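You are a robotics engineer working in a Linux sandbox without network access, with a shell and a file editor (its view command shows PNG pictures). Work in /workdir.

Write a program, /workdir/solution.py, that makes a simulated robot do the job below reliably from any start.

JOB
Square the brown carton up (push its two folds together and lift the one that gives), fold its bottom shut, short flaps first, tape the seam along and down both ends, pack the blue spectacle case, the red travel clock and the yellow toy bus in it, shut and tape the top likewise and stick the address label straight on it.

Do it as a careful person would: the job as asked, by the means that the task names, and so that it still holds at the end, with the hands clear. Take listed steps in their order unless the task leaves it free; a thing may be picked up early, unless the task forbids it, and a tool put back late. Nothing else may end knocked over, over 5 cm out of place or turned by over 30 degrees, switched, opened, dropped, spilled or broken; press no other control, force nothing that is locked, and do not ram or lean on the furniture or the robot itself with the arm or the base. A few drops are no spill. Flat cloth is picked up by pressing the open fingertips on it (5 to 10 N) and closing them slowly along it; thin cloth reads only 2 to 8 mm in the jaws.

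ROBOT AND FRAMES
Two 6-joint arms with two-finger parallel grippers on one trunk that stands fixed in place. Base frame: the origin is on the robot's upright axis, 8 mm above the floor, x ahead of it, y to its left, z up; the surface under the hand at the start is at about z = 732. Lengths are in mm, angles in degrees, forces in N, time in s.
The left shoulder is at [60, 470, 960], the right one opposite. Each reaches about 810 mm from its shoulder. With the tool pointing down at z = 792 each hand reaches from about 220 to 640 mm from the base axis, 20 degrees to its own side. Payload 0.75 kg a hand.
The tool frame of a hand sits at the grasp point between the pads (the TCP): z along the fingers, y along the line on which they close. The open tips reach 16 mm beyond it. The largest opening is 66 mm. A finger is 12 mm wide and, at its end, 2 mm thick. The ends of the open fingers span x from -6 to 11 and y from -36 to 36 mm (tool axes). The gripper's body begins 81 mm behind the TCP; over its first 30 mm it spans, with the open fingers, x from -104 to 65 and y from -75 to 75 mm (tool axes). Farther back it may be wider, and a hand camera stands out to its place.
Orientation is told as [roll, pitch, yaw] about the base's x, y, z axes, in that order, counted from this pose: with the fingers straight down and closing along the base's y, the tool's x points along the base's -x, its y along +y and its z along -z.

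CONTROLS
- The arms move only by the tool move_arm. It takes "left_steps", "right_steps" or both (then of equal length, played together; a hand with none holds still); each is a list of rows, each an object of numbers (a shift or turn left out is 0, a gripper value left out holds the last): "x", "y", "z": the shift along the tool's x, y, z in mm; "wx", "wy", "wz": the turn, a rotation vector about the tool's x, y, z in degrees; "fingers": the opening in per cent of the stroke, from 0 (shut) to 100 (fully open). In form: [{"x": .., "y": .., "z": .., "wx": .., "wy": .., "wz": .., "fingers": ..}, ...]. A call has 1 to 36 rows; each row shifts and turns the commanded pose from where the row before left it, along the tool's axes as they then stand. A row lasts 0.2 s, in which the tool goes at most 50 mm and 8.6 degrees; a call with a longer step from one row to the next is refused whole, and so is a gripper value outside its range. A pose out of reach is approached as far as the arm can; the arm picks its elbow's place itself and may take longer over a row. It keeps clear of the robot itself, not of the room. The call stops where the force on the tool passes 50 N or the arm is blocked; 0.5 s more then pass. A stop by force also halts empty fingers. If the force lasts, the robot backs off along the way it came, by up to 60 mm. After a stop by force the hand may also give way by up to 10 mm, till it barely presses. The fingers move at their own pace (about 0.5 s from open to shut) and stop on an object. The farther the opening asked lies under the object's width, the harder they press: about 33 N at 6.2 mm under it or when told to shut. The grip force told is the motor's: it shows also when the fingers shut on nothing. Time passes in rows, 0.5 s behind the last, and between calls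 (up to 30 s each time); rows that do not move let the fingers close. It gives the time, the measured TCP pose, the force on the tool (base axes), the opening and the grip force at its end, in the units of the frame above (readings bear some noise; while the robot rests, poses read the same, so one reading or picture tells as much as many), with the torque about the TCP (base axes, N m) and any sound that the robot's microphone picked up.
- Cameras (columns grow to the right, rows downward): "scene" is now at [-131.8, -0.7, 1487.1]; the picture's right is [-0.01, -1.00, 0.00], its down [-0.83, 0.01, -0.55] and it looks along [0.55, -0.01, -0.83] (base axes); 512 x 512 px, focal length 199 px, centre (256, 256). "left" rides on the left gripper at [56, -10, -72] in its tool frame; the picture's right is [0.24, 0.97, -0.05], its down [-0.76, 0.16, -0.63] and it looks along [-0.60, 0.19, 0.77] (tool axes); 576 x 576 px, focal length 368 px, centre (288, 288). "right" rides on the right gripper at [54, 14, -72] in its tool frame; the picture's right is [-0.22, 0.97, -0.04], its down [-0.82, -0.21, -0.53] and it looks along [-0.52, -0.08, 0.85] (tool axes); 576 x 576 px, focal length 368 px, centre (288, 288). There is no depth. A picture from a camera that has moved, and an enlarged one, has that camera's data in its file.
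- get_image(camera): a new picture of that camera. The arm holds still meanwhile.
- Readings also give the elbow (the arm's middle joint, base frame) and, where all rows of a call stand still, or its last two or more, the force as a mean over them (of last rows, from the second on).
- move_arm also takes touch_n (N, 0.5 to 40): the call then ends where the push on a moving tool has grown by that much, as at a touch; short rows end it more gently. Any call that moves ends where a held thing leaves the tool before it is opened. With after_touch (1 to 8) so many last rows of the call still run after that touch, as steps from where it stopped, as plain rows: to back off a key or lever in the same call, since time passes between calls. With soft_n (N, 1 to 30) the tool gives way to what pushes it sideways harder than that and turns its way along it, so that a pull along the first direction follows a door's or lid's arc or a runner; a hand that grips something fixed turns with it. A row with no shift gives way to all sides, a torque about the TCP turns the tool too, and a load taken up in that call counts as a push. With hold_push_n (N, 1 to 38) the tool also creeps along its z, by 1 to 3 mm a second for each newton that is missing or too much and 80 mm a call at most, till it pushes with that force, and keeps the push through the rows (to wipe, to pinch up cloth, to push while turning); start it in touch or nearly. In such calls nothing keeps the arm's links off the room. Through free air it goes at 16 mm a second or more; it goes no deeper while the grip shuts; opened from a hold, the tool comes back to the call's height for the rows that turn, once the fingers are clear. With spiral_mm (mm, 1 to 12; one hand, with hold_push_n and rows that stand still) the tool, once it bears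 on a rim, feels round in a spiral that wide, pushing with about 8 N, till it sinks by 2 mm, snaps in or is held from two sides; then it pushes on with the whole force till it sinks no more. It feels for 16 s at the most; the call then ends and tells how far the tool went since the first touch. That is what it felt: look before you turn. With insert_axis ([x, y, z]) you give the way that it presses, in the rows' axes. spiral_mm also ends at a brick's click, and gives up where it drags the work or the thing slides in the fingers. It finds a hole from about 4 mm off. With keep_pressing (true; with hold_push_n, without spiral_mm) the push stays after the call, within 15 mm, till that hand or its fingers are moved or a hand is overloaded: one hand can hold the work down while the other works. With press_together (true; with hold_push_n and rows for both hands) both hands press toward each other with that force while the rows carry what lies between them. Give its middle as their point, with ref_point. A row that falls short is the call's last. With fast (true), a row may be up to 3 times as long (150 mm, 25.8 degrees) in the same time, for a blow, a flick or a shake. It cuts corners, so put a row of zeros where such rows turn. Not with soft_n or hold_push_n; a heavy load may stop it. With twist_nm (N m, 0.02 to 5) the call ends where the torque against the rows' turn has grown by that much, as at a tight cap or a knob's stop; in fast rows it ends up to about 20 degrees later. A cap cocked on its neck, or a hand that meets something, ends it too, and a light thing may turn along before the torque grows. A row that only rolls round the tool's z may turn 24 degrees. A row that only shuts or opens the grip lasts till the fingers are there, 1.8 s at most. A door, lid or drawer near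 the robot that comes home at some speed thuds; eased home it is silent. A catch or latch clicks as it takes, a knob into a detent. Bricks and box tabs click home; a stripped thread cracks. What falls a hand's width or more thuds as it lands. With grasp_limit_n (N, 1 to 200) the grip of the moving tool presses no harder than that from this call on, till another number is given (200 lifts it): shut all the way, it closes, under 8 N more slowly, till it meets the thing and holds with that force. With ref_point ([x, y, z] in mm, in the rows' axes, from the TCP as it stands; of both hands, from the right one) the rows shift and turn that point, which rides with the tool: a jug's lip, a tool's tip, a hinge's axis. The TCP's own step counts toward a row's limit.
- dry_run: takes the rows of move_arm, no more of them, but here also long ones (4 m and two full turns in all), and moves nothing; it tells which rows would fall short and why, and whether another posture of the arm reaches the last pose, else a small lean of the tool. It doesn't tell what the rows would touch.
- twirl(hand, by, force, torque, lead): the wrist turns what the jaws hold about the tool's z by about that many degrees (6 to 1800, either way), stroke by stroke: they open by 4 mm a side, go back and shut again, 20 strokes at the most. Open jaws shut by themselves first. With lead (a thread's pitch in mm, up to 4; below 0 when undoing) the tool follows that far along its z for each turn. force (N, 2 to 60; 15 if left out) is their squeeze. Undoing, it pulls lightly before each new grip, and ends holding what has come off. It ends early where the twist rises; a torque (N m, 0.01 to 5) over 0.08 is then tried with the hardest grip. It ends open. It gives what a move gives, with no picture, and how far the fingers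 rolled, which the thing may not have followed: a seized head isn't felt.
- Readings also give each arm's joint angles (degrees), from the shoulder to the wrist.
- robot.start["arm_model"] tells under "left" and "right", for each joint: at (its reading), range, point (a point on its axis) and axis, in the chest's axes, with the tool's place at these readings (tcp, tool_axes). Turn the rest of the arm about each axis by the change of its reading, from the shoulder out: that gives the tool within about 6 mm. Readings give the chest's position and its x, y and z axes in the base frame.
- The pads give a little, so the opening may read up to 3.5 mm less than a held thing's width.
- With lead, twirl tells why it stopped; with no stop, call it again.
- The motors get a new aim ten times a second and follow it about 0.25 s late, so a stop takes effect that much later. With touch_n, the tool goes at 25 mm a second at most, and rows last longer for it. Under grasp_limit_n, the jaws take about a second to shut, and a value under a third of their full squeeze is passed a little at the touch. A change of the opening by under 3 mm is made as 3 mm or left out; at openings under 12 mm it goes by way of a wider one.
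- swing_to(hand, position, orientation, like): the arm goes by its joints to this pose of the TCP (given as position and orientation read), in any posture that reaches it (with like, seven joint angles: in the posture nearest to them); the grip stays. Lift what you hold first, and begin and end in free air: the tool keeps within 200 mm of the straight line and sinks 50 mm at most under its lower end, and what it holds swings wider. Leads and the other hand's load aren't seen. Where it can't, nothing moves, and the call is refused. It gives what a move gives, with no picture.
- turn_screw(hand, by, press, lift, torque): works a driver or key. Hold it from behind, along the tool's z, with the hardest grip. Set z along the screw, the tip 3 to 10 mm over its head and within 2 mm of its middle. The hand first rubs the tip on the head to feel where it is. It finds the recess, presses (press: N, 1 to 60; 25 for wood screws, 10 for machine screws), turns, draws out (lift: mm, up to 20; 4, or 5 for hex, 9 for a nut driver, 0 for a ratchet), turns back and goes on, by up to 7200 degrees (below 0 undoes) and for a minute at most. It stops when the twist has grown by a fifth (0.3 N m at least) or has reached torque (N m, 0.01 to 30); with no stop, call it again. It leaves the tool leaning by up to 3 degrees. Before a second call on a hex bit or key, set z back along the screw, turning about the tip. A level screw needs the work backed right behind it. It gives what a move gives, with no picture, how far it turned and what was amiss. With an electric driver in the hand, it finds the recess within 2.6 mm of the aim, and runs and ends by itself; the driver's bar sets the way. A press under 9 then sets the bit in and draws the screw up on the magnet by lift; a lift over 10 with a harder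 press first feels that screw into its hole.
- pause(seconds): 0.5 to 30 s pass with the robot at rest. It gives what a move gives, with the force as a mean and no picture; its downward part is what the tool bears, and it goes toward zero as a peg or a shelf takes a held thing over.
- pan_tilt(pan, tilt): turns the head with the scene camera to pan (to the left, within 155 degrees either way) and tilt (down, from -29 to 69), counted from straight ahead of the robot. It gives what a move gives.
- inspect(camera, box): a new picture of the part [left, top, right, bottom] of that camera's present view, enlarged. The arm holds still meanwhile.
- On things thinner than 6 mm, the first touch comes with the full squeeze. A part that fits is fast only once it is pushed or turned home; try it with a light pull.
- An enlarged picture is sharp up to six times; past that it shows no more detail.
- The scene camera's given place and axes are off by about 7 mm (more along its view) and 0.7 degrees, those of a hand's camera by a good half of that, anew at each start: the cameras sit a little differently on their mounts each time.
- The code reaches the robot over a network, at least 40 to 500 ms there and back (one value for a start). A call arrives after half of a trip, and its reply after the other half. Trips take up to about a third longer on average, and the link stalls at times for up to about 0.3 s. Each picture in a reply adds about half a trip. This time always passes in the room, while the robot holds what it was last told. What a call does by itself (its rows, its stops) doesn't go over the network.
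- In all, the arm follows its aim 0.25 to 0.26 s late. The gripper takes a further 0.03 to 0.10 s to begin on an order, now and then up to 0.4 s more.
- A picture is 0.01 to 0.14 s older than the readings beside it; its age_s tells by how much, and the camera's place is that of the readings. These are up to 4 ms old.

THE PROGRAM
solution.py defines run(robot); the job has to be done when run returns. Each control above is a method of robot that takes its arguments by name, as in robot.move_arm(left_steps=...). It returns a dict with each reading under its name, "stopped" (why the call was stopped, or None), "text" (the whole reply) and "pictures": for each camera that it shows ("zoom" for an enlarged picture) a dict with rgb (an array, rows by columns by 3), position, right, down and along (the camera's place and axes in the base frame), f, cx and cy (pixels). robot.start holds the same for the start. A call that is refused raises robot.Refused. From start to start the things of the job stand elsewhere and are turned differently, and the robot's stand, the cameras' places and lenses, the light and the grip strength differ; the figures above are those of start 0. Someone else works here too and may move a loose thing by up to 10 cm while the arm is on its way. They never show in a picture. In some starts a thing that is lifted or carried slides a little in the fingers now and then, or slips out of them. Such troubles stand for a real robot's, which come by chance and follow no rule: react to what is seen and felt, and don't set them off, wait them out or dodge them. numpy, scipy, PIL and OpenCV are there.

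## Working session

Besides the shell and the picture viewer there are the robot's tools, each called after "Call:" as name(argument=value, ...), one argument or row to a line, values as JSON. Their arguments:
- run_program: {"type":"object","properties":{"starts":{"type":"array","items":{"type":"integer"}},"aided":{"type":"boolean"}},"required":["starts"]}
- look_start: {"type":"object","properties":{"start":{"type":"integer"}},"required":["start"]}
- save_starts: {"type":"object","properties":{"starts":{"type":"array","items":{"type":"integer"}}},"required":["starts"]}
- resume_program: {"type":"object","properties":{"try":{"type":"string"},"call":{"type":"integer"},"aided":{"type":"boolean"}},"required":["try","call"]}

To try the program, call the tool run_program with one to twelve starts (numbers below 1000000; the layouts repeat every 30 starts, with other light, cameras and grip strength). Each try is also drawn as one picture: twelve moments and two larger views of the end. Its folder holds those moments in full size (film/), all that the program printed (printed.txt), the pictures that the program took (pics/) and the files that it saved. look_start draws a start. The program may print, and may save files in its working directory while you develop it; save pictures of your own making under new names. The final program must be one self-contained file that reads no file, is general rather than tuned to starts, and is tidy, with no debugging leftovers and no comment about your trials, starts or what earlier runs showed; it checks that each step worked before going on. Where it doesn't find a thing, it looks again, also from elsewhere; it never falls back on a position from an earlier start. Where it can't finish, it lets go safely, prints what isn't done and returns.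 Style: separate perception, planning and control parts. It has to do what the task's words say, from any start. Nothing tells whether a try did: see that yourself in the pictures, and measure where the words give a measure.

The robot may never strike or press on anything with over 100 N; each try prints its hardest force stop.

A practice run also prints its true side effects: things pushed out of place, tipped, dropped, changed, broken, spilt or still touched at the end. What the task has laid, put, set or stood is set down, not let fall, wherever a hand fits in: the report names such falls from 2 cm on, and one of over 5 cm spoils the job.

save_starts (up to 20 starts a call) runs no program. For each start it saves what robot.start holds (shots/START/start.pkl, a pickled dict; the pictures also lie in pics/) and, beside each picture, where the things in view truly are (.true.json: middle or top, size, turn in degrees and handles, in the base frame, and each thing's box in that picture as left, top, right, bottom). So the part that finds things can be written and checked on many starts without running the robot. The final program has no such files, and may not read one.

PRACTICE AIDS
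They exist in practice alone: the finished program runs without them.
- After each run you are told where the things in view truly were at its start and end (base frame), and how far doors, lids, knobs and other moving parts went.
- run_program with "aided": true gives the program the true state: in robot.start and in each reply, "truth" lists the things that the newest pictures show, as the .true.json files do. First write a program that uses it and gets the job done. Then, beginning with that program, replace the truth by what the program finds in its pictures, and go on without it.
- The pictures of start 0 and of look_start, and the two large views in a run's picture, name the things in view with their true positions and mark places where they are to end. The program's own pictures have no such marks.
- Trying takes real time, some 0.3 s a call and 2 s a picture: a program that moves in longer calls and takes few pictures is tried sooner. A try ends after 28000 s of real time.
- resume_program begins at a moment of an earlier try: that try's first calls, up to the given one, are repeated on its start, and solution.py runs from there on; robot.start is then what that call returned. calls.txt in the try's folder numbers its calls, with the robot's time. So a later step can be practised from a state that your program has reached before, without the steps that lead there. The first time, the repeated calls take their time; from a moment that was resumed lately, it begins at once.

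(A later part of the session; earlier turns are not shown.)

```bash
cd /workdir; cat src/z_dev.py; cat build.py; cat dev/gunfit.py; cat dev/stubs.py; cat dev/xlib.py; cat dev/sub.py; cat dev/s.sh
```

```text
# ------------------------------------------------------------------ development harness
import pickle, json, base64, time, sys, zlib
from PIL import Image
LOG=open('log.txt','w',buffering=1)
def f1(v): return np.round(np.asarray(v, float), 1).tolist()
def f0(v): return np.round(np.asarray(v, float)).astype(int).tolist()
_print=print
def log(*a): _print(*a,file=LOG)
def print(*a): log('PRINT',*a); _print(*a)
def plain(o):
    return pickle.dumps(o)
class Spy:
    def __init__(s,robot,n=0):
        s.r=robot; s.n=n; s.start=robot.start; s.Refused=robot.Refused; s.T={}; s.t=robot.start.get('clock',0); s.fresh={}
    def __getattr__(s,name):
        def call(**k):
            try: r=getattr(s.r,name)(**k)
            except s.Refused as e:
                s.n+=1; log(f'#{s.n} REFUSED',name,e); raise
            s.n+=1; s.t=r.get('clock',s.t)
            t=r.get('truth') or []
            if r.get('pictures'):
                s.fresh={x['name']:x for x in (t['things'] if isinstance(t,dict) else t)}; s.T.update(s.fresh)
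            extra=[l for l in r['text'].split('\n') if 'reach' in l or 'heard' in l]
            if r['stopped'] or extra: log(f'#{s.n} !!',name,(r['stopped'] or '')[:150],[e[:170] for e in extra])
            return r
        return call
def short(n): return ''.join(w[0] for w in n.split()[2:])
def truth_line(T):
    c=T.get('brown carton',{})
    return ' '.join(f"{short(n)}={t['now']:.0f}" for n,t in sorted(T.items()) if 'now' in t and abs(t['now'])>1.5)+f" {c.get('centre','')} {c.get('yaw','')} {c.get('tilt','')}"
def save_pic(rig,p,tag):
    name=f'p{rig.robot.n:03d}_{tag}'
    Image.fromarray(p.rgb).save(name+'.png')
    pickle.dump(dict(cam=tuple(p.camera),f=p.focal,c=p.centre,hidden=np.packbits(p.hidden) if getattr(p,'hidden',None) is not None else None,truth=rig.robot.fresh,table=rig.calibration.table,errors=rig.calibration.errors,
        arms={h:(a.q_read,a.width) for h,a in rig.arms.items()}),open(name+'.pkl','wb'))
_raw,_view,_move=Rig.raw_view,Rig.view,Rig.move
def _raw2(s,*a):
    p=_raw(s,*a)
    if sys._getframe(1).f_code.co_name!='view': save_pic(s,p,'raw')
    return p
def _view2(s,*a):
    dump(JOB,s.robot.n)
    p=_view(s,*a); f=sys._getframe(1); tag=f.f_code.co_name.strip('<>_'); save_pic(s,p,tag); log(f'#{s.robot.n} t={s.robot.t:.0f} view {tag}<{f.f_back.f_code.co_name}',truth_line(s.robot.fresh)); return p
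def _move2(s,*a,**k):
    ok=_move(s,*a,**k); f=sys._getframe(1)
    if f.f_code.co_name in ('grip','shift'): f=f.f_back
    if f.f_code.co_name!='travel' or max(norm(x.shortfall) for h,x in s.arms.items() if h in k)>8:
        log(f'#{s.robot.n} {f.f_code.co_name}',*[f"{h[0].upper()} {f0(x.tip)} sf{f0(x.shortfall)} F{f0(x.force)} w{x.width:.0f}".replace(', ',',') for h,x in s.arms.items() if h in k])
    return ok
_hv=Rig.hand_view
def _hv2(s,side):
    dump(JOB,s.robot.n); p=_hv(s,side); save_pic(s,p,'hand'); log(f'#{s.robot.n} hand view'); return p
Rig.hand_view=_hv2
_view2.__name__='view'
Rig.raw_view,Rig.view,Rig.move=_raw2,_view2,_move2

class _P(pickle.Pickler):
    def persistent_id(s,o):
        if isinstance(o,Spy): return 'robot'
        if isinstance(o,Kind) or (isinstance(o,type) and globals().get(o.__name__) is o): return next(k for k,v in globals().items() if v is o)
class _U(pickle.Unpickler):
    def persistent_load(s,k): return s.spy if k=='robot' else globals()[k]
def dump(job,name):
    job.rig.wide_view.rgb=job.rig.wide_view.rgb[:,:1]*0
    with open(f'cp_{name}.pkl','wb') as f: _P(f).dump((job.rig.robot.n,job.__dict__))
def checkpoint(job,name):
    dump(job,name)
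    log(f'== {name} done #{job.rig.robot.n} t={job.rig.robot.t:.0f}')
_look=Scene.look_at_carton; _quality=Edges.quality
def _quality2(s,l):
    r=_quality(s,l); s.last=r; Edges.last=r; return r
def _look2(s,*a,**k):
    c=_look(s,*a,**k); pickle.dump([[tuple(x.base),*x[1:]] for x in (a[0],c or a[0])]+[k],open(f'p{s.view.__self__.robot.n:03d}.fit','wb'))
    log('  carton q=%.2f len=%.0f'%Edges.last,*((f0(c.panels()[0].corners().mean(0)),'yaw %.1f corner %.1f'%(c.base.yaw,c.corner),f0(c.flaps)) if c else ('NONE',))); return c
Scene.look_at_carton=_look2; Edges.quality=_quality2
def run(robot):
    import io, traceback
    global JOB
    spy=Spy(robot); job=JOB=Job(spy)
    if STATE:
        u=_U(io.BytesIO(zlib.decompress(base64.b64decode(STATE)))); u.spy=spy; spy.n,d=u.load(); job.__dict__.update(d)
        for a in job.arms.values(): a.__dict__.setdefault('opening',a.width)
    for name in DEV_STEPS:
        try: (getattr(job,name) if hasattr(job,name) else lambda: globals()[name](job))()
        except Exception as e:
            log(traceback.format_exc()); print('FAILED',name,f'#{spy.n}',repr(e)[:150]); break
        checkpoint(job,name)
"""build.py final | build.py step,step,... [RUN CHECKPOINT] [extra.py]"""
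import sys,glob,zlib,base64,re
a=sys.argv[1:]; extra=''.join(open(x).read() for x in a if x.endswith('.py')); a=[x for x in a if not x.endswith('.py')]
s=''.join(open(f).read() for f in sorted(glob.glob('/workdir/src/[a-y]_*.py')))
if a[0]!='final':
    st=''
    if len(a)>1:
        d=glob.glob(f'/workdir/runs/{a[1]}')[0]; st=base64.b64encode(zlib.compress(open(f'{d}/cp_{a[2]}.pkl','rb').read())).decode()
        print(d,re.findall(f'== {a[2]} done (#\\d+)',open(d+'/log.txt').read()))
    s+=open('/workdir/src/z_dev.py').read()+extra+f'\nSTATE={st!r}\n'
    if ':' in a[0]:
        lo,hi=a[0].split(':'); s+=f'_N=[n for n,_ in Job.STEPS]\nDEV_STEPS=_N[_N.index({lo!r}) if {lo!r} else 0:_N.index({hi!r})+1 if {hi!r} else None]\n'
    else: s+=f'DEV_STEPS={a[0].split(",")!r}\n'
open('/workdir/solution.py','w').write(s.rstrip()+'\n'); compile(s,'solution.py','exec')
from cp import *
import time
lib.log=lambda *a:OUT.append(a[1:])
def one(f):
    global OUT; OUT=[]
    run=f.split('/')[-2]; n=int(os.path.basename(f)[1:4]); j=load_job(run,n-1); p=load_pic(f); j.scene.view=lambda *a:p
    arm=j.arms['right']; g=arm.pose@j.gun_seats[1].inverse(); t=time.time(); r=j.scene.look_at_gun(g); t=time.time()-t
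    im=p.rgb.copy(); im[p.hidden]=im[p.hidden]*0.6+(0,0,60)
    draw(im,p,Thing(GUN,g,np.ones(3),0).lines(p),(0,255,255))
    if r: draw(im,p,Thing(GUN,r,np.ones(3),0).lines(p))
    T=p.d['truth'].get('red tape gun'); e=''
    if T and r: e=f"err handle {f0(r.at((59,0,29))-T['handles'][0])} centre {f0(r.at((153,20,29))-T['centre'])} | guess {f0(g.at((59,0,29))-T['handles'][0])} {f0(g.at((153,20,29))-T['centre'])}"
    return f'{run} {n} {OUT[-1][0]} {OUT[-1][1]} {t:.1f}s {e}',im[:,100:420]
import multiprocessing as mp
ims=[]
for o,im in mp.Pool(2).imap(one,sorted(f for a in sys.argv[1:] for f in glob.glob(f'/workdir/runs/{a}_look_at_gun.png'))): print(o); ims.append(im)
montage(ims[:5],5)
job.check_hold=lambda *a:True
sc.look_at_gun=lambda g:g
sc.seam_is_taped=lambda:True
sc.look_at_label=lambda g:Thing(LABEL,g,np.ones(3),1)
def _mk():
    done=set(); rel=job.release
    def release(side,w):
        if side=='left' and sc.carton.box.distance(job.arms['left'].tip)<0: done.add(job.held[side][0])
        rel(side,w)
    job.release=release; sc.is_packed=lambda k:k in done
_mk()
sc.is_gone=lambda k:False
sc.right_end_is_taped=lambda p:True
job.rig.hand_view=lambda s:None
sc.look_at_label=lambda g:g
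def snap(j,cam,tag,point=None,reach=80):
    r=j.rig.robot.get_image(camera=cam); p=Picture.from_reply(r['pictures'][cam])
    if point is not None:
        half=int(np.clip(reach*p.scale(point),30,p.rgb.shape[0]/2)); l,t=np.clip(p.project(point).astype(int)-half,0,p.rgb.shape[0]-2*half).tolist()
        r=j.rig.robot.inspect(camera=cam,box=[l,t,l+2*half,t+2*half]); p=Picture.from_reply(r['pictures']['zoom'])
    Image.fromarray(p.rgb).save(f'p{j.rig.robot.n:03d}_{cam}_{tag}.png')
    L=j.rig.robot.T.get('address label',{}); C=j.rig.robot.T.get('brown carton',{})
    log(f'#{j.rig.robot.n} snap',tag,L.get('centre'),L.get('yaw'),L.get('tilt'),L.get('foot_top_z'),C.get('centre'),C.get('yaw'))
def watch(j,point,dist,facings,leans=(80,70,60,50),hs=(0,30,60,100)):
    room=Room('right',j.scene.boxes()+[j.scene.carton.box,j.scene.top()]+j.arms['left'].boxes())
    opts=[tip_pose(point-dist*rot_z(f)@EX+h*UP,tool_axes(f,l,r)) for h,f,(l,r) in around(hs,facings,[(l,180) for l in leans]+[(l-20,0) for l in leans])]
    c=room.choose(opts); log('watch',c.slack,f0(c.option.p)); j.travel('right',c.option)
def sub(f,a,b,n=1):
    import glob
    f=glob.glob('/workdir/src/'+f+'*')[0]; s=open(f).read(); assert s.count(a)>=1 and (n==0 or s.count(a)==n),(f,s.count(a),a); open(f,'w').write(s.replace(a,b))
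def between(f,a,b,new):
    import glob
    f=glob.glob('/workdir/src/'+f+'*')[0]; s=open(f).read(); i=s.index(a); j=s.index(b,i+1) if b else len(s); open(f,'w').write(s[:i]+new+s[j:])
#!/bin/bash
# short log without the truth's angles
bash /workdir/dev/l.sh "$@" | sed 's/ [a-z]*f=[-0-9]*//g; s/ [a-z]w=[0-9]*//g; s/<<lambda>//; s/colours_in<//' | grep -v '^  File'
```

```bash
cd /workdir/dev; OMP_NUM_THREADS=1 python3 gunfit.py '071_start0/p1[2-4]*' '071_start12/p1[0-5]*' '071_start3/p15*' '071_start6/*' 2>&1 | cut -c1-200
```

```text
071_start0 122 [-9.0, 1.0, 6.4, -0.4, 10.8, 0.5] 0.93 1.7s err handle [7, -4, 9] centre [-5, 5, 5] | guess [17, 7, 1] [-9, 5, -5]
071_start0 138 [-6.0, 0.8, 6.0, -0.4, 10.2, 1.5] 0.94 1.8s err handle [8, -2, 6] centre [-4, 6, 3] | guess [17, 7, -2] [-9, 5, -4]
071_start12 139 [-17.0, 0.1, 0.0, -2.0, 2.0, 0.2] 0.85 1.7s err handle [5, -6, 14] centre [-6, -1, 11] | guess [4, -4, -2] [-9, -1, -6]
071_start12 155 [-2.6, 0.8, -0.6, -1.5, 2.2, 1.0] 0.98 1.8s err handle [4, -6, 1] centre [-6, -1, -1] | guess [4, -5, -2] [-10, -2, -4]
071_start3 150 [3.6, 0.8, 0.0, 1.8, 7.2, 0.5] 0.97 1.8s err handle [4, 5, -11] centre [9, 4, -11] | guess [9, 8, -7] [4, 1, -8]
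071_start6 175 [6.4, 0.0, -2.0, -0.3, 0.7, -0.7] 1.05 1.7s err handle [3, -5, -12] centre [6, -6, -13] | guess [3, -7, -6] [5, -9, -6]
071_start6 198 [13.2, -0.1, -2.0, 0.0, 4.0, -0.1] 1.01 1.8s err handle [-1, -4, -16] centre [8, -6, -16] | guess [0, -4, -3] [6, -11, -3]
```

View /workdir/tmp/m.png

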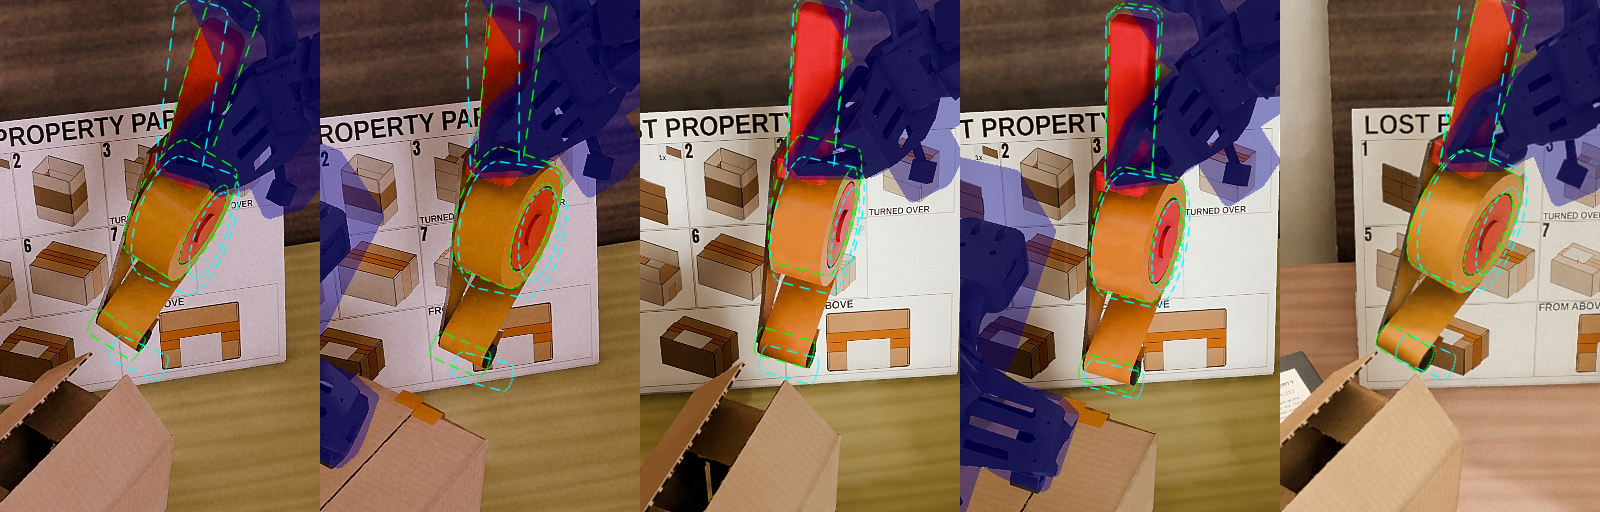

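```bash
cd /workdir/dev; python3 - <<'E'
from PIL import Image
import glob
fs=sorted(glob.glob('/workdir/runs/071_start0/p122_look_at_gun.png')+glob.glob('/workdir/runs/071_start12/p155_look_at_gun.png')+glob.glob('/workdir/runs/071_start3/p150_look_at_gun.png'))
W=Image.new('RGB',(1500,750))
for i,f in enumerate(fs):
    im=Image.open(f); print(im.size)
    W.paste(im.crop((165,130,355,415)).resize((500,750),Image.LANCZOS),(500*i,0))
W.save('/workdir/tmp/m.png')
E
cat cp.py | head -30; python3 - <<'E'
import pickle
d=pickle.load(open('/workdir/runs/071_start12/p155_look_at_gun.pkl','rb')); print(d['truth']['red tape gun'])
E
```

```text
(512, 512)
(512, 512)
(512, 512)
import sys; sys.path.insert(0,'/workdir/dev')
import lib
from lib import *
class _U(pickle.Unpickler):
    def persistent_load(s,k): return None if k=='robot' else getattr(lib,k)
def load_job(run,name):
    n,d=_U(open(glob.glob(f'/workdir/runs/{run}/cp_{name}.pkl')[0],'rb')).load(); j=Job.__new__(Job); j.__dict__.update(d); return j
{'name': 'red tape gun', 'centre': [567.0, -237.0, 1050.0], 'size': [307.0, 125.0, 58.0], 'yaw': -156.0, 'tilt': 90, 'foot_top_z': [896.0, 1204.0], 'handles': [[554.0, -226.0, 1144.0]]}
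```

View /workdir/tmp/m.png

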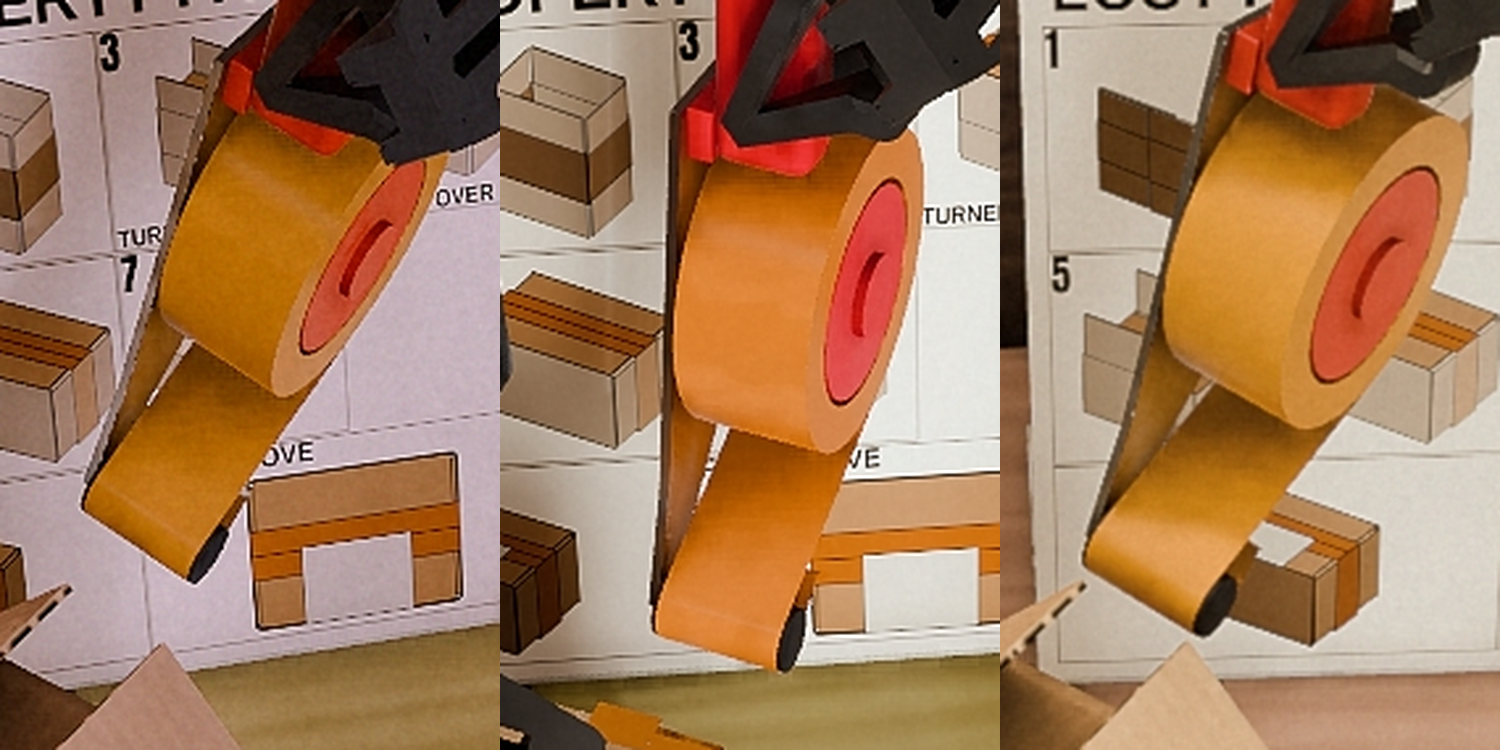

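```bash
cd /workdir/dev; sed -n 1,175p ../src/d_match.py | grep -v '^$' | head -130; ls /workdir/runs/*/p*_look_at_gun.png | wc -l; ls /workdir/runs/07*/p*_look_at_gun.png | sed 's/.*runs.//' | tr '\n' ' '
```

```text
# ======================================================================================
# Perception: matching drawn edges to a picture
# ======================================================================================
class Lines(namedtuple('Lines', 'points along')):
    """Short pieces of edges in space: their middles, and their directions times their lengths."""
    @classmethod
    def between(cls, starts, ends, spacing):
        starts, spans = np.asarray(starts, float), np.asarray(ends, float) - starts
        counts = np.maximum(np.round(np.linalg.norm(spans, axis=1) / spacing), 1).astype(int)
        edge = np.repeat(np.arange(len(counts)), counts)
        index = np.arange(len(edge)) - np.repeat(np.cumsum(counts) - counts, counts)
        along = spans[edge] / counts[edge, None]
        return cls(starts[edge] + (index[:, None] + 0.5) * along, along)
    @classmethod
    def joined(cls, parts):
        return cls(*map(np.vstack, zip(*parts)))
    def where(self, keep):
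        return Lines(self.points[keep], self.along[keep])
    def counted_once(self, picture, blur=3.0):
        """The pieces shortened where several of them fall on the same place of a picture."""
        scale = picture.scale(self.points.mean(0))
        middle, end = (picture.project(points) @ (1, 1j) / scale for points in (self.points, self.points + self.along))
        length = np.abs(end - middle) + 1e-6
        way = (end - middle + 1e-9) / length
        offset = (middle - middle[:, None]) * way.conj()[:, None]
        shared = np.clip((length + length[:, None]) / 2 - np.abs(offset.real), 0, np.minimum(length, length[:, None]))
        apart = (offset.imag / blur) ** 2 + ((way * way.conj()[:, None]).imag / 0.25) ** 2
        count = (shared * np.exp(-np.minimum(apart / 2, 20))).sum(1) / length
        return Lines(self.points, self.along / np.maximum(count, 1)[:, None])
def silhouettes(picture, solids, spacing):
    """The outlines of convex solids, of which each hides those after it."""
    parts, nearer = [], []
    for corners in solids:
        pixels = picture.project(corners)
        order = cv2.convexHull(pixels.astype(np.float32), returnPoints=False).ravel()
        lines = Lines.between(corners[order], corners[np.roll(order, -1)], spacing)
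        for ring in nearer:
            side, offset = np.roll(ring, -1, 0) - ring, picture.project(lines.points)[:, None] - ring
            cross = side[:, 0] * offset[..., 1] - side[:, 1] * offset[..., 0]
            lines = lines.where((cross > 0).any(1) & (cross < 0).any(1))
        parts.append(lines)
        nearer.append(pixels[order])
    return Lines.joined(parts)
class Edges:
    """How well a picture shows an edge, for each pixel and each of eight directions, at three blurs."""
    BLURS = (5.0, 2.2, 0.8)     # mm
    CHANCE = 0.2                # what plain surfaces score
    def __init__(self, picture, near):
        self.picture, self.scale = picture, picture.scale(near)
        level = np.log(cv2.GaussianBlur(picture.rgb.astype(np.float32), (0, 0), 0.9) + 30)
        grey = level.mean(2, keepdims=True)
        level = grey + 1.6 * (level - grey)
        gx, gy = (cv2.Scharr(level, -1, *order) / 32 for order in ((1, 0), (0, 1)))
        xx, xy, yy = (gx * gx).mean(2), (gx * gy).mean(2), (gy * gy).mean(2)
        change = [np.sqrt(np.maximum(cos(a) ** 2 * xx + sin(2 * a) * xy + sin(a) ** 2 * yy, 0))
                  for a in np.arange(8) * 22.5]
        across = [np.maximum(change[(k + 4) % 8] - change[k], 0).astype(np.float32) for k in range(8)]
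        self.strength = [value / (value + 0.03) for value in across]
        self.unseen = np.zeros(grey.shape[:2], bool)
        self.unseen[[0, -1]] = self.unseen[:, [0, -1]] = True
        self._maps, self._grainy = {}, False
        self.ignore(picture.hidden)
    def ignore(self, mask):
        self.unseen |= mask
        self._maps.clear()
    def ignore_grain(self):
        """Count edges only as far as they stand out from those around them that run the same way."""
        self._grainy = True
        self._maps.clear()
    def _chance(self, value):
        if not self._grainy:
            return self.CHANCE
        total, seen = (cv2.GaussianBlur(np.float32(each * ~self.unseen), (0, 0), 25 * self.scale) for each in (value, 1))
        return np.maximum(total / np.maximum(seen, 0.05), self.CHANCE)
    def _map(self, level):
        if level not in self._maps:
            blur = max(self.BLURS[level] * self.scale, 0.5)
            disc = cv2.getStructuringElement(cv2.MORPH_ELLIPSE, (2 * int(0.8 * blur) + 1,) * 2)
            maps = []
            for value in self.strength:
                value = cv2.GaussianBlur(np.where(self.unseen, np.float32(0), value), (0, 0), min(blur, 1.0))
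                value = cv2.GaussianBlur(cv2.dilate(value, disc), (0, 0), 0.7 * blur) if level < 2 else value
                maps.append(np.where(self.unseen, np.float32(0), value - self._chance(value)))
            self._maps[level] = np.vstack(maps)
        return self._maps[level]
    def read(self, lines, level, shifts=None):
        """Each piece's score (for each shift in space, if any are given) and its length as seen, in mm."""
        pixels = self.picture.project(lines.points)
        along = self.picture.project(lines.points + lines.along) - pixels
        direction = np.round(np.arctan2(along[:, 1], along[:, 0]) * 8 / np.pi) % 8
        if shifts is not None:
            pixels = self.picture.project(lines.points + shifts[:, None])
        rows, columns = self.unseen.shape
        pixels = np.clip(pixels, 0, (columns - 1, rows - 1))
        pixels[..., 1] += rows * direction
        return sample(self._map(level), pixels), np.linalg.norm(along, axis=1) / self.scale
    def total(self, lines, level, shifts=None):
        values, lengths = self.read(lines, level, shifts)
        return values @ lengths
    def mean(self, lines, level, shifts=None):
        values, lengths = self.read(lines, level, shifts)
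        return values @ lengths / max(lengths.sum(), 1.0)
    def quality(self, lines):
        """The mean score of the pieces that are in view, and their length."""
        pixels = self.picture.project(lines.points)
        values, lengths = self.read(lines.where(sample(self.unseen, pixels) < 0.5), 1)
        return float(values @ lengths / max(lengths.sum(), 1.0)), float(lengths.sum())
def climb(score, start, strides, levels=(0, 1, 2)):
    """Raise score(values, level) by ever shorter strides, on ever sharper edges."""
    values = np.array(start, float)
    for level in levels:
        best = score(values, level)
        for share in ((1.0, 0.5), (0.5, 0.25), (0.25, 0.1))[level]:
            for _ in range(8):
                before = best
                for move in np.diag(share * np.asarray(strides, float))[np.nonzero(strides)]:
                    for trial in (values + move, values - move):
                        value = score(trial, level)
                        if value > best:
                            best, values = value, trial
                            break
                if best == before:
                    break
    return values, best
def distinct(found, apart, count):
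    """The best few of some (score, *values) that differ from each other."""
    chosen = []
    for _, *values in sorted(found, reverse=True):
        if len(chosen) < count and all(np.abs(np.subtract(values, other)).max() > apart for other in chosen):
            chosen.append(values)
51
071_start0/p122_look_at_gun.png 071_start0/p138_look_at_gun.png 071_start0/p152_look_at_gun.png 071_start0/p167_look_at_gun.png 071_start12/p139_look_at_gun.png 071_start12/p155_look_at_gun.png 071_start12/p170_look_at_gun.png 071_start12/p184_look_at_gun.png 071_start12/p188_look_at_gun.png 071_start12/p210_look_at_gun.png 071_start12/p347_look_at_gun.png 071_start12/p362_look_at_gun.png 071_start12/p376_look_at_gun.png 071_start12/p380_look_at_gun.png 071_start12/p402_look_at_gun.png 071_start3/p150_look_at_gun.png 071_start3/p174_look_at_gun.png 071_start6/p175_look_at_gun.png 071_start6/p198_look_at_gun.png 
```

```bash
cd /workdir/dev; cat > gunmodel.py <<'E'
from cp import *
import time
lib.log=lambda *a:0
fs=[f'/workdir/runs/071_start{s}/p{n}_look_at_gun.png' for s,n in ((0,122),(0,138),(0,167),(12,139),(12,155),(12,210),(12,347),(12,402),(3,150),(3,174),(6,175),(6,198))]
D=[]
for f in fs:
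    run=f.split('/')[-2]; n=int(os.path.basename(f)[1:4]); j=load_job(run,n-1); p=load_pic(f)
    g=j.arms['right'].pose@j.gun_seats[1].inverse(); D.append((f,p,g,Edges(p,g.at((200,0,30)))))
def solids(m):
    hr,rr,z0,z1,rx,ry,r,q0,q1,ax,ay,hx,hy=m
    return [drum(hx,hy,hr,z1),drum(hx,hy,rr,z1),drum(hx,hy,rr-.3,z0,z1),drum(rx,ry,r,q1),np.array([(x,y,z) for x,y in ((ax,ay),(rx-.87*r,ry-.49*r)) for z in (q0,q1)]),
      drum(rx,ry,r-.3,q0,q1),rounded_block((0, -13, 11), (127, 13, 47), 6)]
def pose(g,v): return g @ Pose(GUN_GRIP + v[:3], from_rotvec(v[3:])) @ upright(*-GUN_GRIP, 0)
def lines(d,v,S): return silhouettes(d[1],[pose(d[2],v).at(s) for s in S],10)
def sc(d,v,S,l): return d[3].mean(lines(d,v,S),l)-((v/(90,20,60,15,400,15))**2).sum()
m=np.array([38,53.5,6,55,293,-30,12.5,6,56,230,55,184,29.])
V=[]
S=solids(m)
for d in D:
    st=[(sc(d,vec(x,0,z,0,t,0),S,0),x,0,z,0,t,0) for x,z,t in grid(steps(12,6),steps(6,6),steps(16,2))]
    V.append(max((climb(lambda v,l:sc(d,v,S,l),s,(4,3,4,3,3,2)) for s in distinct(st,3,4)),key=lambda f:f[1])[0])
for it in range(3):
    m,s=climb(lambda m,l:np.mean([sc(d,v,solids(m),l) for d,v in zip(D,V)]),m,(2,2,2,2,2,2,1,2,2,6,0,0,0),(1,2)); S=solids(m)
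    V=[climb(lambda v,l:sc(d,v,S,l),v,(4,3,4,3,3,2),(1,2))[0] for d,v in zip(D,V)]
    print(f1(m),round(s,3))
ims=[]
for d,v in zip(D,V):
    T=d[1].d['truth'].get('red tape gun'); r=pose(d[2],v)
    print(d[0][14:33],f1(v),round(sc(d,v,S,2),2),f0(r.at((59,0,29))-T['handles'][0]),f0(r.at((153,20,29))-T['centre']))
    im=d[1].rgb.copy(); draw(im,d[1],lines(d,v,S)); ims.append(cv2.resize(im[100:430,150:370],None,fx=1.8,fy=1.8))
montage([ims[k] for k in (0,3,8,11)],4)
E
time OMP_NUM_THREADS=1 python3 gunmodel.py
```

```text
[37.5, 53.5, 5.5, 55.0, 289.0, -30.3, 6.2, 7.7, 54.5, 231.5, 55.0, 184.0, 29.0] 0.299
[37.2, 53.5, 5.5, 55.0, 288.5, -29.1, 6.7, 8.2, 54.5, 231.5, 55.0, 184.0, 29.0] 0.315
[37.2, 53.5, 5.5, 55.0, 288.5, -28.9, 6.7, 8.0, 54.5, 231.5, 55.0, 184.0, 29.0] 0.315
071_start0/p122_loo [-5.0, 1.3, 5.8, -0.3, 11.4, 2.3] 0.29 [6, -3, 5] [-3, 4, 1]
071_start0/p138_loo [-4.6, 1.0, 6.2, -0.8, 10.4, 2.0] 0.32 [7, -2, 5] [-4, 5, 1]
071_start0/p167_loo [-2.4, 0.6, 5.4, -0.6, 10.6, 1.7] 0.31 [7, -2, 6] [-5, 6, 2]
071_start12/p139_lo [-4.8, 0.8, -0.6, -1.2, 2.3, 0.7] 0.35 [4, -5, 2] [-6, 0, -1]
071_start12/p155_lo [-3.2, 0.0, -0.8, -1.2, 2.0, 0.5] 0.34 [4, -5, 1] [-7, 0, 0]
071_start12/p210_lo [6.6, 0.6, -0.2, -1.8, 7.2, 1.0] 0.35 [0, -4, -2] [-6, -1, -4]
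071_start12/p347_lo [-1.4, 0.3, -1.0, -1.0, 3.2, 0.8] 0.36 [0, -5, -3] [-5, -1, -6]
071_start12/p402_lo [6.0, 0.3, 0.0, -2.0, 6.0, 0.0] 0.34 [-3, -3, -5] [-3, -2, -7]
071_start3/p150_loo [3.2, 0.1, 0.0, 2.2, 6.8, -0.8] 0.29 [5, 5, -11] [7, 5, -11]
071_start3/p174_loo [10.2, -0.9, 0.0, 1.8, 12.8, -2.0] 0.17 [-3, 9, -14] [12, 5, -14]
071_start6/p175_loo [6.0, -0.2, -2.0, 0.8, 0.8, -1.3] 0.37 [4, -6, -12] [5, -6, -12]
071_start6/p198_loo [12.0, -0.3, -2.0, 0.6, 3.2, -1.7] 0.3 [0, -5, -15] [7, -6, -16]
real	0m44.012s
user	0m41.339s
sys	0m0.378s
```

View /workdir/tmp/m.png

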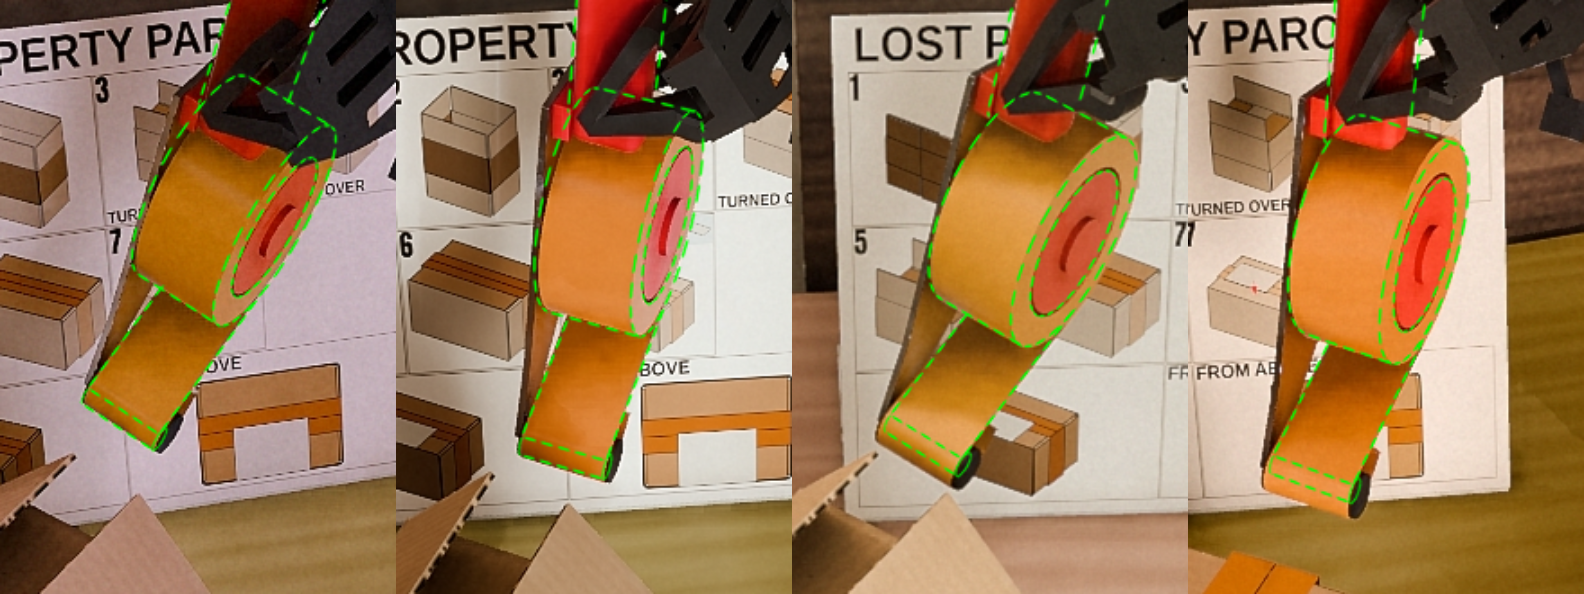

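```bash
cd /workdir; grep -v '^$' src/b_robot.py | sed -n 4,150p; grep -n 'def \|^class ' src/a_geom.py | sed 's/^[0-9]*: *//' | tr '\n' ' '
```

```text
SIDES = {'left': 1.0, 'right': -1.0}
OTHER = {'left': 'right', 'right': 'left'}
TOOL_DOWN = np.diag([-1.0, 1.0, -1.0])
UPPER_ARM, FOREARM, HAND, CRANK = 305.9, 300.0, 199.7, 11.31
TIP = vec(3.2, 0, 16)                               # the middle of the fingertips, in tool axes
WIDEST = 66.0
IN_SIGHT = vec(-125, 10, 175)                       # a point amid the view of a hand's camera, in tool axes
JOINT_RANGE = np.array([[-175, 175], [-104, 70], [2, 166], [-175, 175], [-105, 126], [-175, 175]], float)
STIFFNESS = vec(90, 330, 160, 62, 90, 20)           # of the joints, N m per radian
SAG = vec(0, 0.135, 0.135, 0.8, 0.5, 0)             # degrees per N m of the arm's own weight
FRICTION = vec(0.28, 0, 0, 0.15, 0.13, 0.28)        # degrees by which a joint trails ...
LOAD_FRICTION = vec(0, 0.085, 0.11, 0, 0, 0)        # ... and the same per N m of weight
EYE = vec(-130, 0, 1490)                            # about where the head's camera is
ROBOT_PLATE = Box(upright(0, 0, 0, 0), vec(-300, -700, 800), vec(172, 700, 835))
ARM_BASES = [Box(upright(60, 470 * sign, 835, 45), vec(-88, -88, 0), vec(88, 88, 80)) for sign in SIDES.values()]
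HAND_BLOCKS = [((-22, -75, -113), (15, 75, -81)),   # in tool axes: rail, motor, bracket, camera
               ((-46, -30, -185), (25, 30, -105)),
               ((-125, -26, -160), (-40, 26, -91)),
               ((15, -18, -95), (65, 18, -66))]
def tool_axes(facing, lean, roll=0.0):
    """Tool axes with the fingers leaning from straight down toward a compass direction.
    With no roll the jaws close across that direction and the hand's bracket is on top."""
    return rot_z(facing) @ rot_y(-lean) @ TOOL_DOWN @ rot_z(roll)
def tip_pose(tip, axes):
    """The tool's pose that brings the middle of the fingertips to a point."""
    return Pose(np.asarray(tip, float) - axes @ TIP, axes)
def finger_hull(width, side, length):
    """The corners of one finger's last `length` mm, in tool axes."""
    corners = []
    for back in (0.0, length):
        for x in (-1.7 - 0.39 * back, 8.2 + 0.23 * back):
            for y in (0.1 * back, 1.7 + 0.41 * back):
                corners.append((x, side * (width / 2 + y), TIP[2] - back))
    return np.array(corners)
def hand_solids(tool, width):
    """The convex pieces of a hand, each as its corners."""
    pieces = [finger_hull(width, side, 62) for side in (1, -1)]
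    pieces += [box_corners((-26, side * width / 2, -81), (22, side * (width / 2 + 27), -46)) for side in (1, -1)]
    return [tool.at(piece) for piece in pieces + [box_corners(*block) for block in HAND_BLOCKS]]
def hand_boxes(tool):
    fingers = ((-22, -55, -81), (20, 55, TIP[2]))
    return [Box(tool, vec(*low), vec(*high)) for low, high in HAND_BLOCKS + [fingers]]
def edge_points(corners, spacing=22):
    """Points along the twelve edges of a solid whose corners are ordered as a box's."""
    points = [corners]
    for a, b in itertools.combinations(range(8), 2):
        if a ^ b in (1, 2, 4):
            points.append(np.linspace(corners[a], corners[b], int(norm(corners[b] - corners[a]) / spacing) + 2)[1:-1])
    return np.vstack(points)
TRUNK_SOLIDS = [edge_points(box.corners(), 30) for box in (ROBOT_PLATE, *ARM_BASES)]
@functools.lru_cache(maxsize=None)
def hand_points(width):
    """Points all over a hand, in tool axes."""
    return np.vstack([edge_points(piece) for piece in hand_solids(upright(0, 0, 0, 0), width)])
def link_box(start, end, radius):
    along = unit(end - start)
    axes = rot_z(heading(along)) @ rot_y(heading((along[2], norm(along[:2]))))
    return Box(Pose(start, axes), vec(-radius, -radius, -radius), vec(radius, radius, norm(end - start) + 0.6 * radius))
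class Load(namedtuple('Load', 'boxes weight centre contact')):
    """What a hand carries, in tool axes, and the point with which it pushes on things."""
    @classmethod
    def held_by(cls, tool, boxes, weight, contact=None):
        boxes = [box._replace(pose=tool.inverse() @ box.pose) for box in boxes]
        return cls(boxes, weight, boxes[0].corners().mean(0), TIP if contact is None else tool.local(contact))
    def placed(self, tool):
        return [box._replace(pose=tool @ box.pose) for box in self.boxes]
NO_LOAD = Load([], 0.0, TIP, TIP)
NO_PUSH = np.zeros(3)
class Goal(namedtuple('Goal', 'pose width push', defaults=(None, None, NO_PUSH))):
    """Where a hand is to go (None: it stays), its opening (None: as it is) and the force that it is to exert there."""
    def toward(self, other, share):
        width = None if other.width is None else self.width + share * (other.width - self.width)
        return Goal(self.pose.toward(other.pose, share), width, self.push + share * (other.push - self.push))
def as_goals(way):
    return [Goal(step) if isinstance(step, Pose) else step for step in (way if isinstance(way, list) else [way])]
class Kinematics:
    """One arm: waist, shoulder, elbow and a three-joint wrist."""
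    def __init__(self, side):
        self.side = side
        self.sense = -SIDES[side]
        self.shoulder = vec(60, 470 * SIDES[side], 960)
    def chain(self, q):
        """The tool's pose, and for each joint a point on its axis and the axis."""
        s = self.sense
        waist = rot_z(s * q[0])
        elbow = self.shoulder + waist @ rot_y(q[1] + CRANK)[:, 2] * UPPER_ARM
        forearm = waist @ rot_y(q[1] + q[2]) @ rot_z(s * q[3])
        wrist = elbow + forearm[:, 2] * FOREARM
        tool = forearm @ rot_y(q[4]) @ rot_z(s * q[5])
        points = np.array([self.shoulder, self.shoulder, elbow, wrist, wrist, wrist])
        axes = np.array([s * UP, waist[:, 1], waist[:, 1], s * forearm[:, 2], forearm[:, 1], s * tool[:, 2]])
        return Pose(wrist + tool[:, 2] * HAND, tool), points, axes
    def forward(self, q):
        return self.chain(q)[0]
    def links(self, q):
        """Boxes round the upper arm and the forearm."""
        joints = self.chain(q)[1]
        return [link_box(joints[0], joints[2], 55), link_box(joints[2], joints[3], 36)]
    def inverse(self, pose, near=None):
        """Joint angles for a pose; the elbow comes out straight where it is out of reach."""
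        s = self.sense
        w = pose.p - pose.R[:, 2] * HAND - self.shoulder
        d = np.clip(norm(w), 30, UPPER_ARM + FOREARM - 1e-3)
        waist, lean = heading(w), heading((w[2], np.hypot(w[0], w[1])))
        upper = lean - np.degrees(np.arccos((UPPER_ARM ** 2 + d * d - FOREARM ** 2) / (2 * UPPER_ARM * d)))
        fore = lean + np.degrees(np.arccos((FOREARM ** 2 + d * d - UPPER_ARM ** 2) / (2 * FOREARM * d)))
        m = (rot_z(waist) @ rot_y(fore)).T @ pose.R
        q = vec(s * waist, upper - CRANK, fore - upper + CRANK, s * heading(m[:2, 2]),
                np.degrees(np.arccos(np.clip(m[2, 2], -1, 1))), s * heading((-m[2, 0], m[2, 1])))
        flipped = vec(*q[:3], wrap(q[3] + 180), -q[4], wrap(q[5] + 180))
        if near is not None and np.abs(flipped - near).sum() < np.abs(q - near).sum():
            return flipped
        return q
    @staticmethod
    def margin(q):
        """The degrees left to a joint's end, a straight elbow or a straight wrist; the shoulder's count twice."""
        to_ends = (np.minimum(q - JOINT_RANGE[:, 0], JOINT_RANGE[:, 1] - q) * (1, 2, 1, 1, 1, 1)).min()
        return float(min(to_ends, q[2] - CRANK - 12, abs(q[4]) - 8))
    def lead(self, q, moving, push, load):
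        """How far the command must lie beyond the angles q for the soft joints to get there.
        `moving` is each joint's sense of motion, `push` the force that the hand is to exert."""
        tool, points, axes = self.chain(q)
        def torque(point, force):
            return np.einsum('ij,ij->i', np.cross(point - points, force), axes) / 1000
        own = (torque(points[2], 11.8 * UP) * vec(1, 1, 0, 0, 0, 0) + torque(points[3], 6.9 * UP)
               + torque(tool.at((-10, 0, 80 - HAND)), 7.8 * UP))
        added = torque(tool.at(load.centre), load.weight * UP) + torque(tool.at(load.contact), push)
        friction = (FRICTION + LOAD_FRICTION * np.abs(own + added)) * moving
        return SAG * own + friction + np.degrees(added / STIFFNESS)
def cos(angle): def sin(angle): def vec(*values): def norm(v): def unit(v): def heading(v): def wrap(angle, period=360.0): def rot_x(angle): def rot_y(angle): def rot_z(angle): def from_rotvec(v): def to_rotvec(axes): class Pose(namedtuple('Pose', 'p R')): def at(self, local): def local(self, points): def __matmul__(self, other): def inverse(self): def shifted(self, shift): def toward(self, other, share): def gap(self, other): def yaw(self): def upright(x, y, z, yaw): def box_corners(low, high): class Box(namedtuple('Box', 'pose low high')): def corners(self): def distance(self, points): class Blocks: def __init__(self, boxes): def gaps(self, points): def hide(self, eye, points): def standing_box(pose, length, width, height): class Trouble(Exception): class Mishap(Trouble): 
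```

```bash
cd /workdir; python3 - <<'E'
s=open('src/i_plan_steps.py').read()
import re
for name in ('PARKED','def plan_drag','def from_above','def plan_pull','def plan_peek','def choose_place','def sites'):
    i=s.index(name); j=s.index('\n\n\n',i) if '\n\n\n' in s[i:] else len(s); print(s[i:j]); print()
s=open('src/f_carton.py').read(); print(s[s.index('LENGTH'):s.index('    def hinge')])
E
```

```text
PARKED = {'left': tip_pose((250, 440, 1030), tool_axes(0, 10)),
          'right': tip_pose((270, -530, 1110), tool_axes(-15, 30))}
# Fingertips (x, y, z, facing, lean, roll) of the left and the right hand as they are shown to the camera.
SHOWN = [((400, 120, 880, 120, 20, 120), (360, -180, 880, 90, 20, 130)),
         ((330, 90, 880, 180, 20, 170), (320, -370, 880, 90, 20, 140)),
         ((300, -80, 880, -90, 40, -130), (300, -480, 880, 60, 40, 130)),
         ((250, 50, 1000, -150, 60, -170), (320, -200, 1000, 120, 20, 150)),
         ((390, 140, 880, -120, 40, -150), (250, -80, 1000, 90, 60, 140)),
         ((240, 190, 1000, -90, 20, -130), (350, -90, 880, 90, 40, 130)),
         ((300, 250, 880, -90, 40, -140), (260, -130, 1000, -120, 20, -120)),
         ((300, -60, 880, -90, 40, -130), (310, -510, 880, -120, 0, -70))]

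def plan_drag(side, start, end, boxes):
    """Poses for a hand that comes down on something, slides it from frame to frame under its fingertips and rises."""
    radial = heading((start.p + end.p) / 2 - Kinematics(side).shoulder)
    spots = [start.p + 30 * UP, *np.linspace(start.p, end.p, 4), end.p + 25 * UP]
    return Room(side, boxes, 0).choose([tip_pose(spot, tool_axes(radial - SIDES[side] * turn, lean, roll)) for spot in spots]
                                       for lean, turn, roll in around((20, 30, 10, 40, 50), (30, 0, -30), (0, 60, -60)))

def from_above(pose):
    return [pose.shifted(65 * UP), pose]

def plan_pull(scene, thing):
    """Where an item that cannot be picked up is to be slid, and the left hand's poses for that."""
    boxes = scene.boxes(but=[thing.kind]) + [scene.carton.box]
    blocks, points = Blocks(boxes), edge_points(thing.box.corners())
    top, needed = thing.pose.shifted(thing.size * UP), np.minimum(blocks.gaps(points) - 2, 10)

    def slacks(shift):
        moved = thing._replace(pose=thing.pose.shifted(shift))
        yield from resting_slacks(scene, moved, 15)
        yield all((blocks.gaps(points + share * shift) >= needed).all() for share in (0.2, 0.4, 0.6, 0.8))
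        yield plan_drag('left', top, top.shifted(shift), boxes).slack
        yield plan_item_grasp(scene, moved._replace(pose=moved.pose.shifted(-12 * unit(shift)))).slack

    shift = best_of((rot_z(way) @ EX * far for far in (60, 100, 140, 190) for way in range(0, 360, 20)), least(slacks))
    return shift and shift._replace(option=(thing.pose.shifted(shift.option),
                                            plan_drag('left', top, top.shifted(shift.option), boxes).option))

def plan_peek(scene, side, spot):
    """A pose from which a hand's camera sees a spot on the table that is hidden from the head's."""
    room = Room(side, scene.boxes() + [scene.carton.box, scene.top(-60)])
    axes = (tool_axes(-SIDES[side] * facing, lean) for facing, lean in around((105, 135, 75, 45), (-10, 5, -25)))
    return room.choose(([Pose(spot - each @ IN_SIGHT, each)] for each in axes), 30)

def choose_place(scene, options, slacks):
    """The first good place for the carton, and the items that have to be put aside for it.

    slacks(place, boxes) yields what has to hold. The first option is where the carton is, for which less will do."""
    def best(places, but):
        slack = least(functools.partial(slacks, boxes=scene.boxes(but)))
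        return best_of(places, lambda place: slack(place) / (0.35 if place is options[0] else 0.8))

    free = best(options, ITEMS)
    if not free:
        raise Trouble('there is no room to work on the table')
    as_it_is = best(options, ())
    if as_it_is.slack >= min(free.slack, 0.8):
        return as_it_is.option, []
    return free.option, [kind for kind in ITEMS if best([free.option], set(ITEMS) - {kind}).slack < min(free.slack, 1)]

def sites(table):
    """Places for the standing carton within reach of both hands, the best first."""
    near = around(either_way(75, 15), either_way(80, 20), either_way(15, 5))
    far = around(either_way(80, 20), (0, -110, 110, -140, 150, 190, 230), (0, -15, -30, -45))
    return [upright(395 + x, y - 90, table, yaw - 44) for x, y, yaw in near + far]

LENGTH, WIDTH, DEPTH, FLAP, BOARD = 210.0, 140.0, 101.0, 70.0, 3.5
FRONT, RIGHT, BACK, LEFT = range(4)
HALF_WALLS = [vec(LENGTH / 2, 0, DEPTH / 2), vec(WIDTH / 2, 0, DEPTH / 2 - BOARD)] * 2
END, SIDE = LENGTH / 2 + BOARD, WIDTH / 2 + BOARD
TAPE_WIDTH = 48.0
FLAT = 2.0      # the angle at the folds of a flat carton


class Carton(namedtuple('Carton', 'base lying corner flaps under')):
    """The carton's place and shape.

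    `base` is on the table with x along the long walls, from left to right: under the left fold while
    the carton lies, else under its middle. `corner` is the angle between the front and the left wall.
    `flaps` tells how far inward each flap at the free end is bent, `under` the same for the other end."""

    @classmethod
    def flat(cls, base):
        return cls(base, True, FLAT, np.zeros(4), 0.0)

    @classmethod
    def standing(cls, base, under, flaps=0.0):
        return cls(base, False, 90.0, np.zeros(4) + flaps, under)

    @property
    def across(self):
        return vec(cos(self.corner), sin(self.corner), 0)

    @property
    def tube(self):
        """The frame in the middle of the walls: y toward the back wall, z toward the free end."""
        if self.lying:
            fold = self.base @ Pose(BOARD * UP, rot_x(90))
            return Pose(fold.at(LENGTH / 2 * EX + WIDTH / 2 * self.across), fold.R)
        return self.base.shifted((DEPTH / 2 + (BOARD if self.under else FLAP)) * UP)

    @property
    def rim(self):
        """The frame between the hinges of the long flaps at the free end."""
        return self.tube @ upright(0, 0, DEPTH / 2, 0)

    def wall(self, k):
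        """The frame in the middle of a wall's inner face: y inward, z toward the free end."""
        is_long = k in (FRONT, BACK)
        wall = upright(*(-WIDTH / 2 * self.across), 0) if is_long else upright(LENGTH / 2, 0, 0, self.corner)
        return self.tube @ upright(0, 0, 0, 180 * (k in (BACK, LEFT))) @ wall
```

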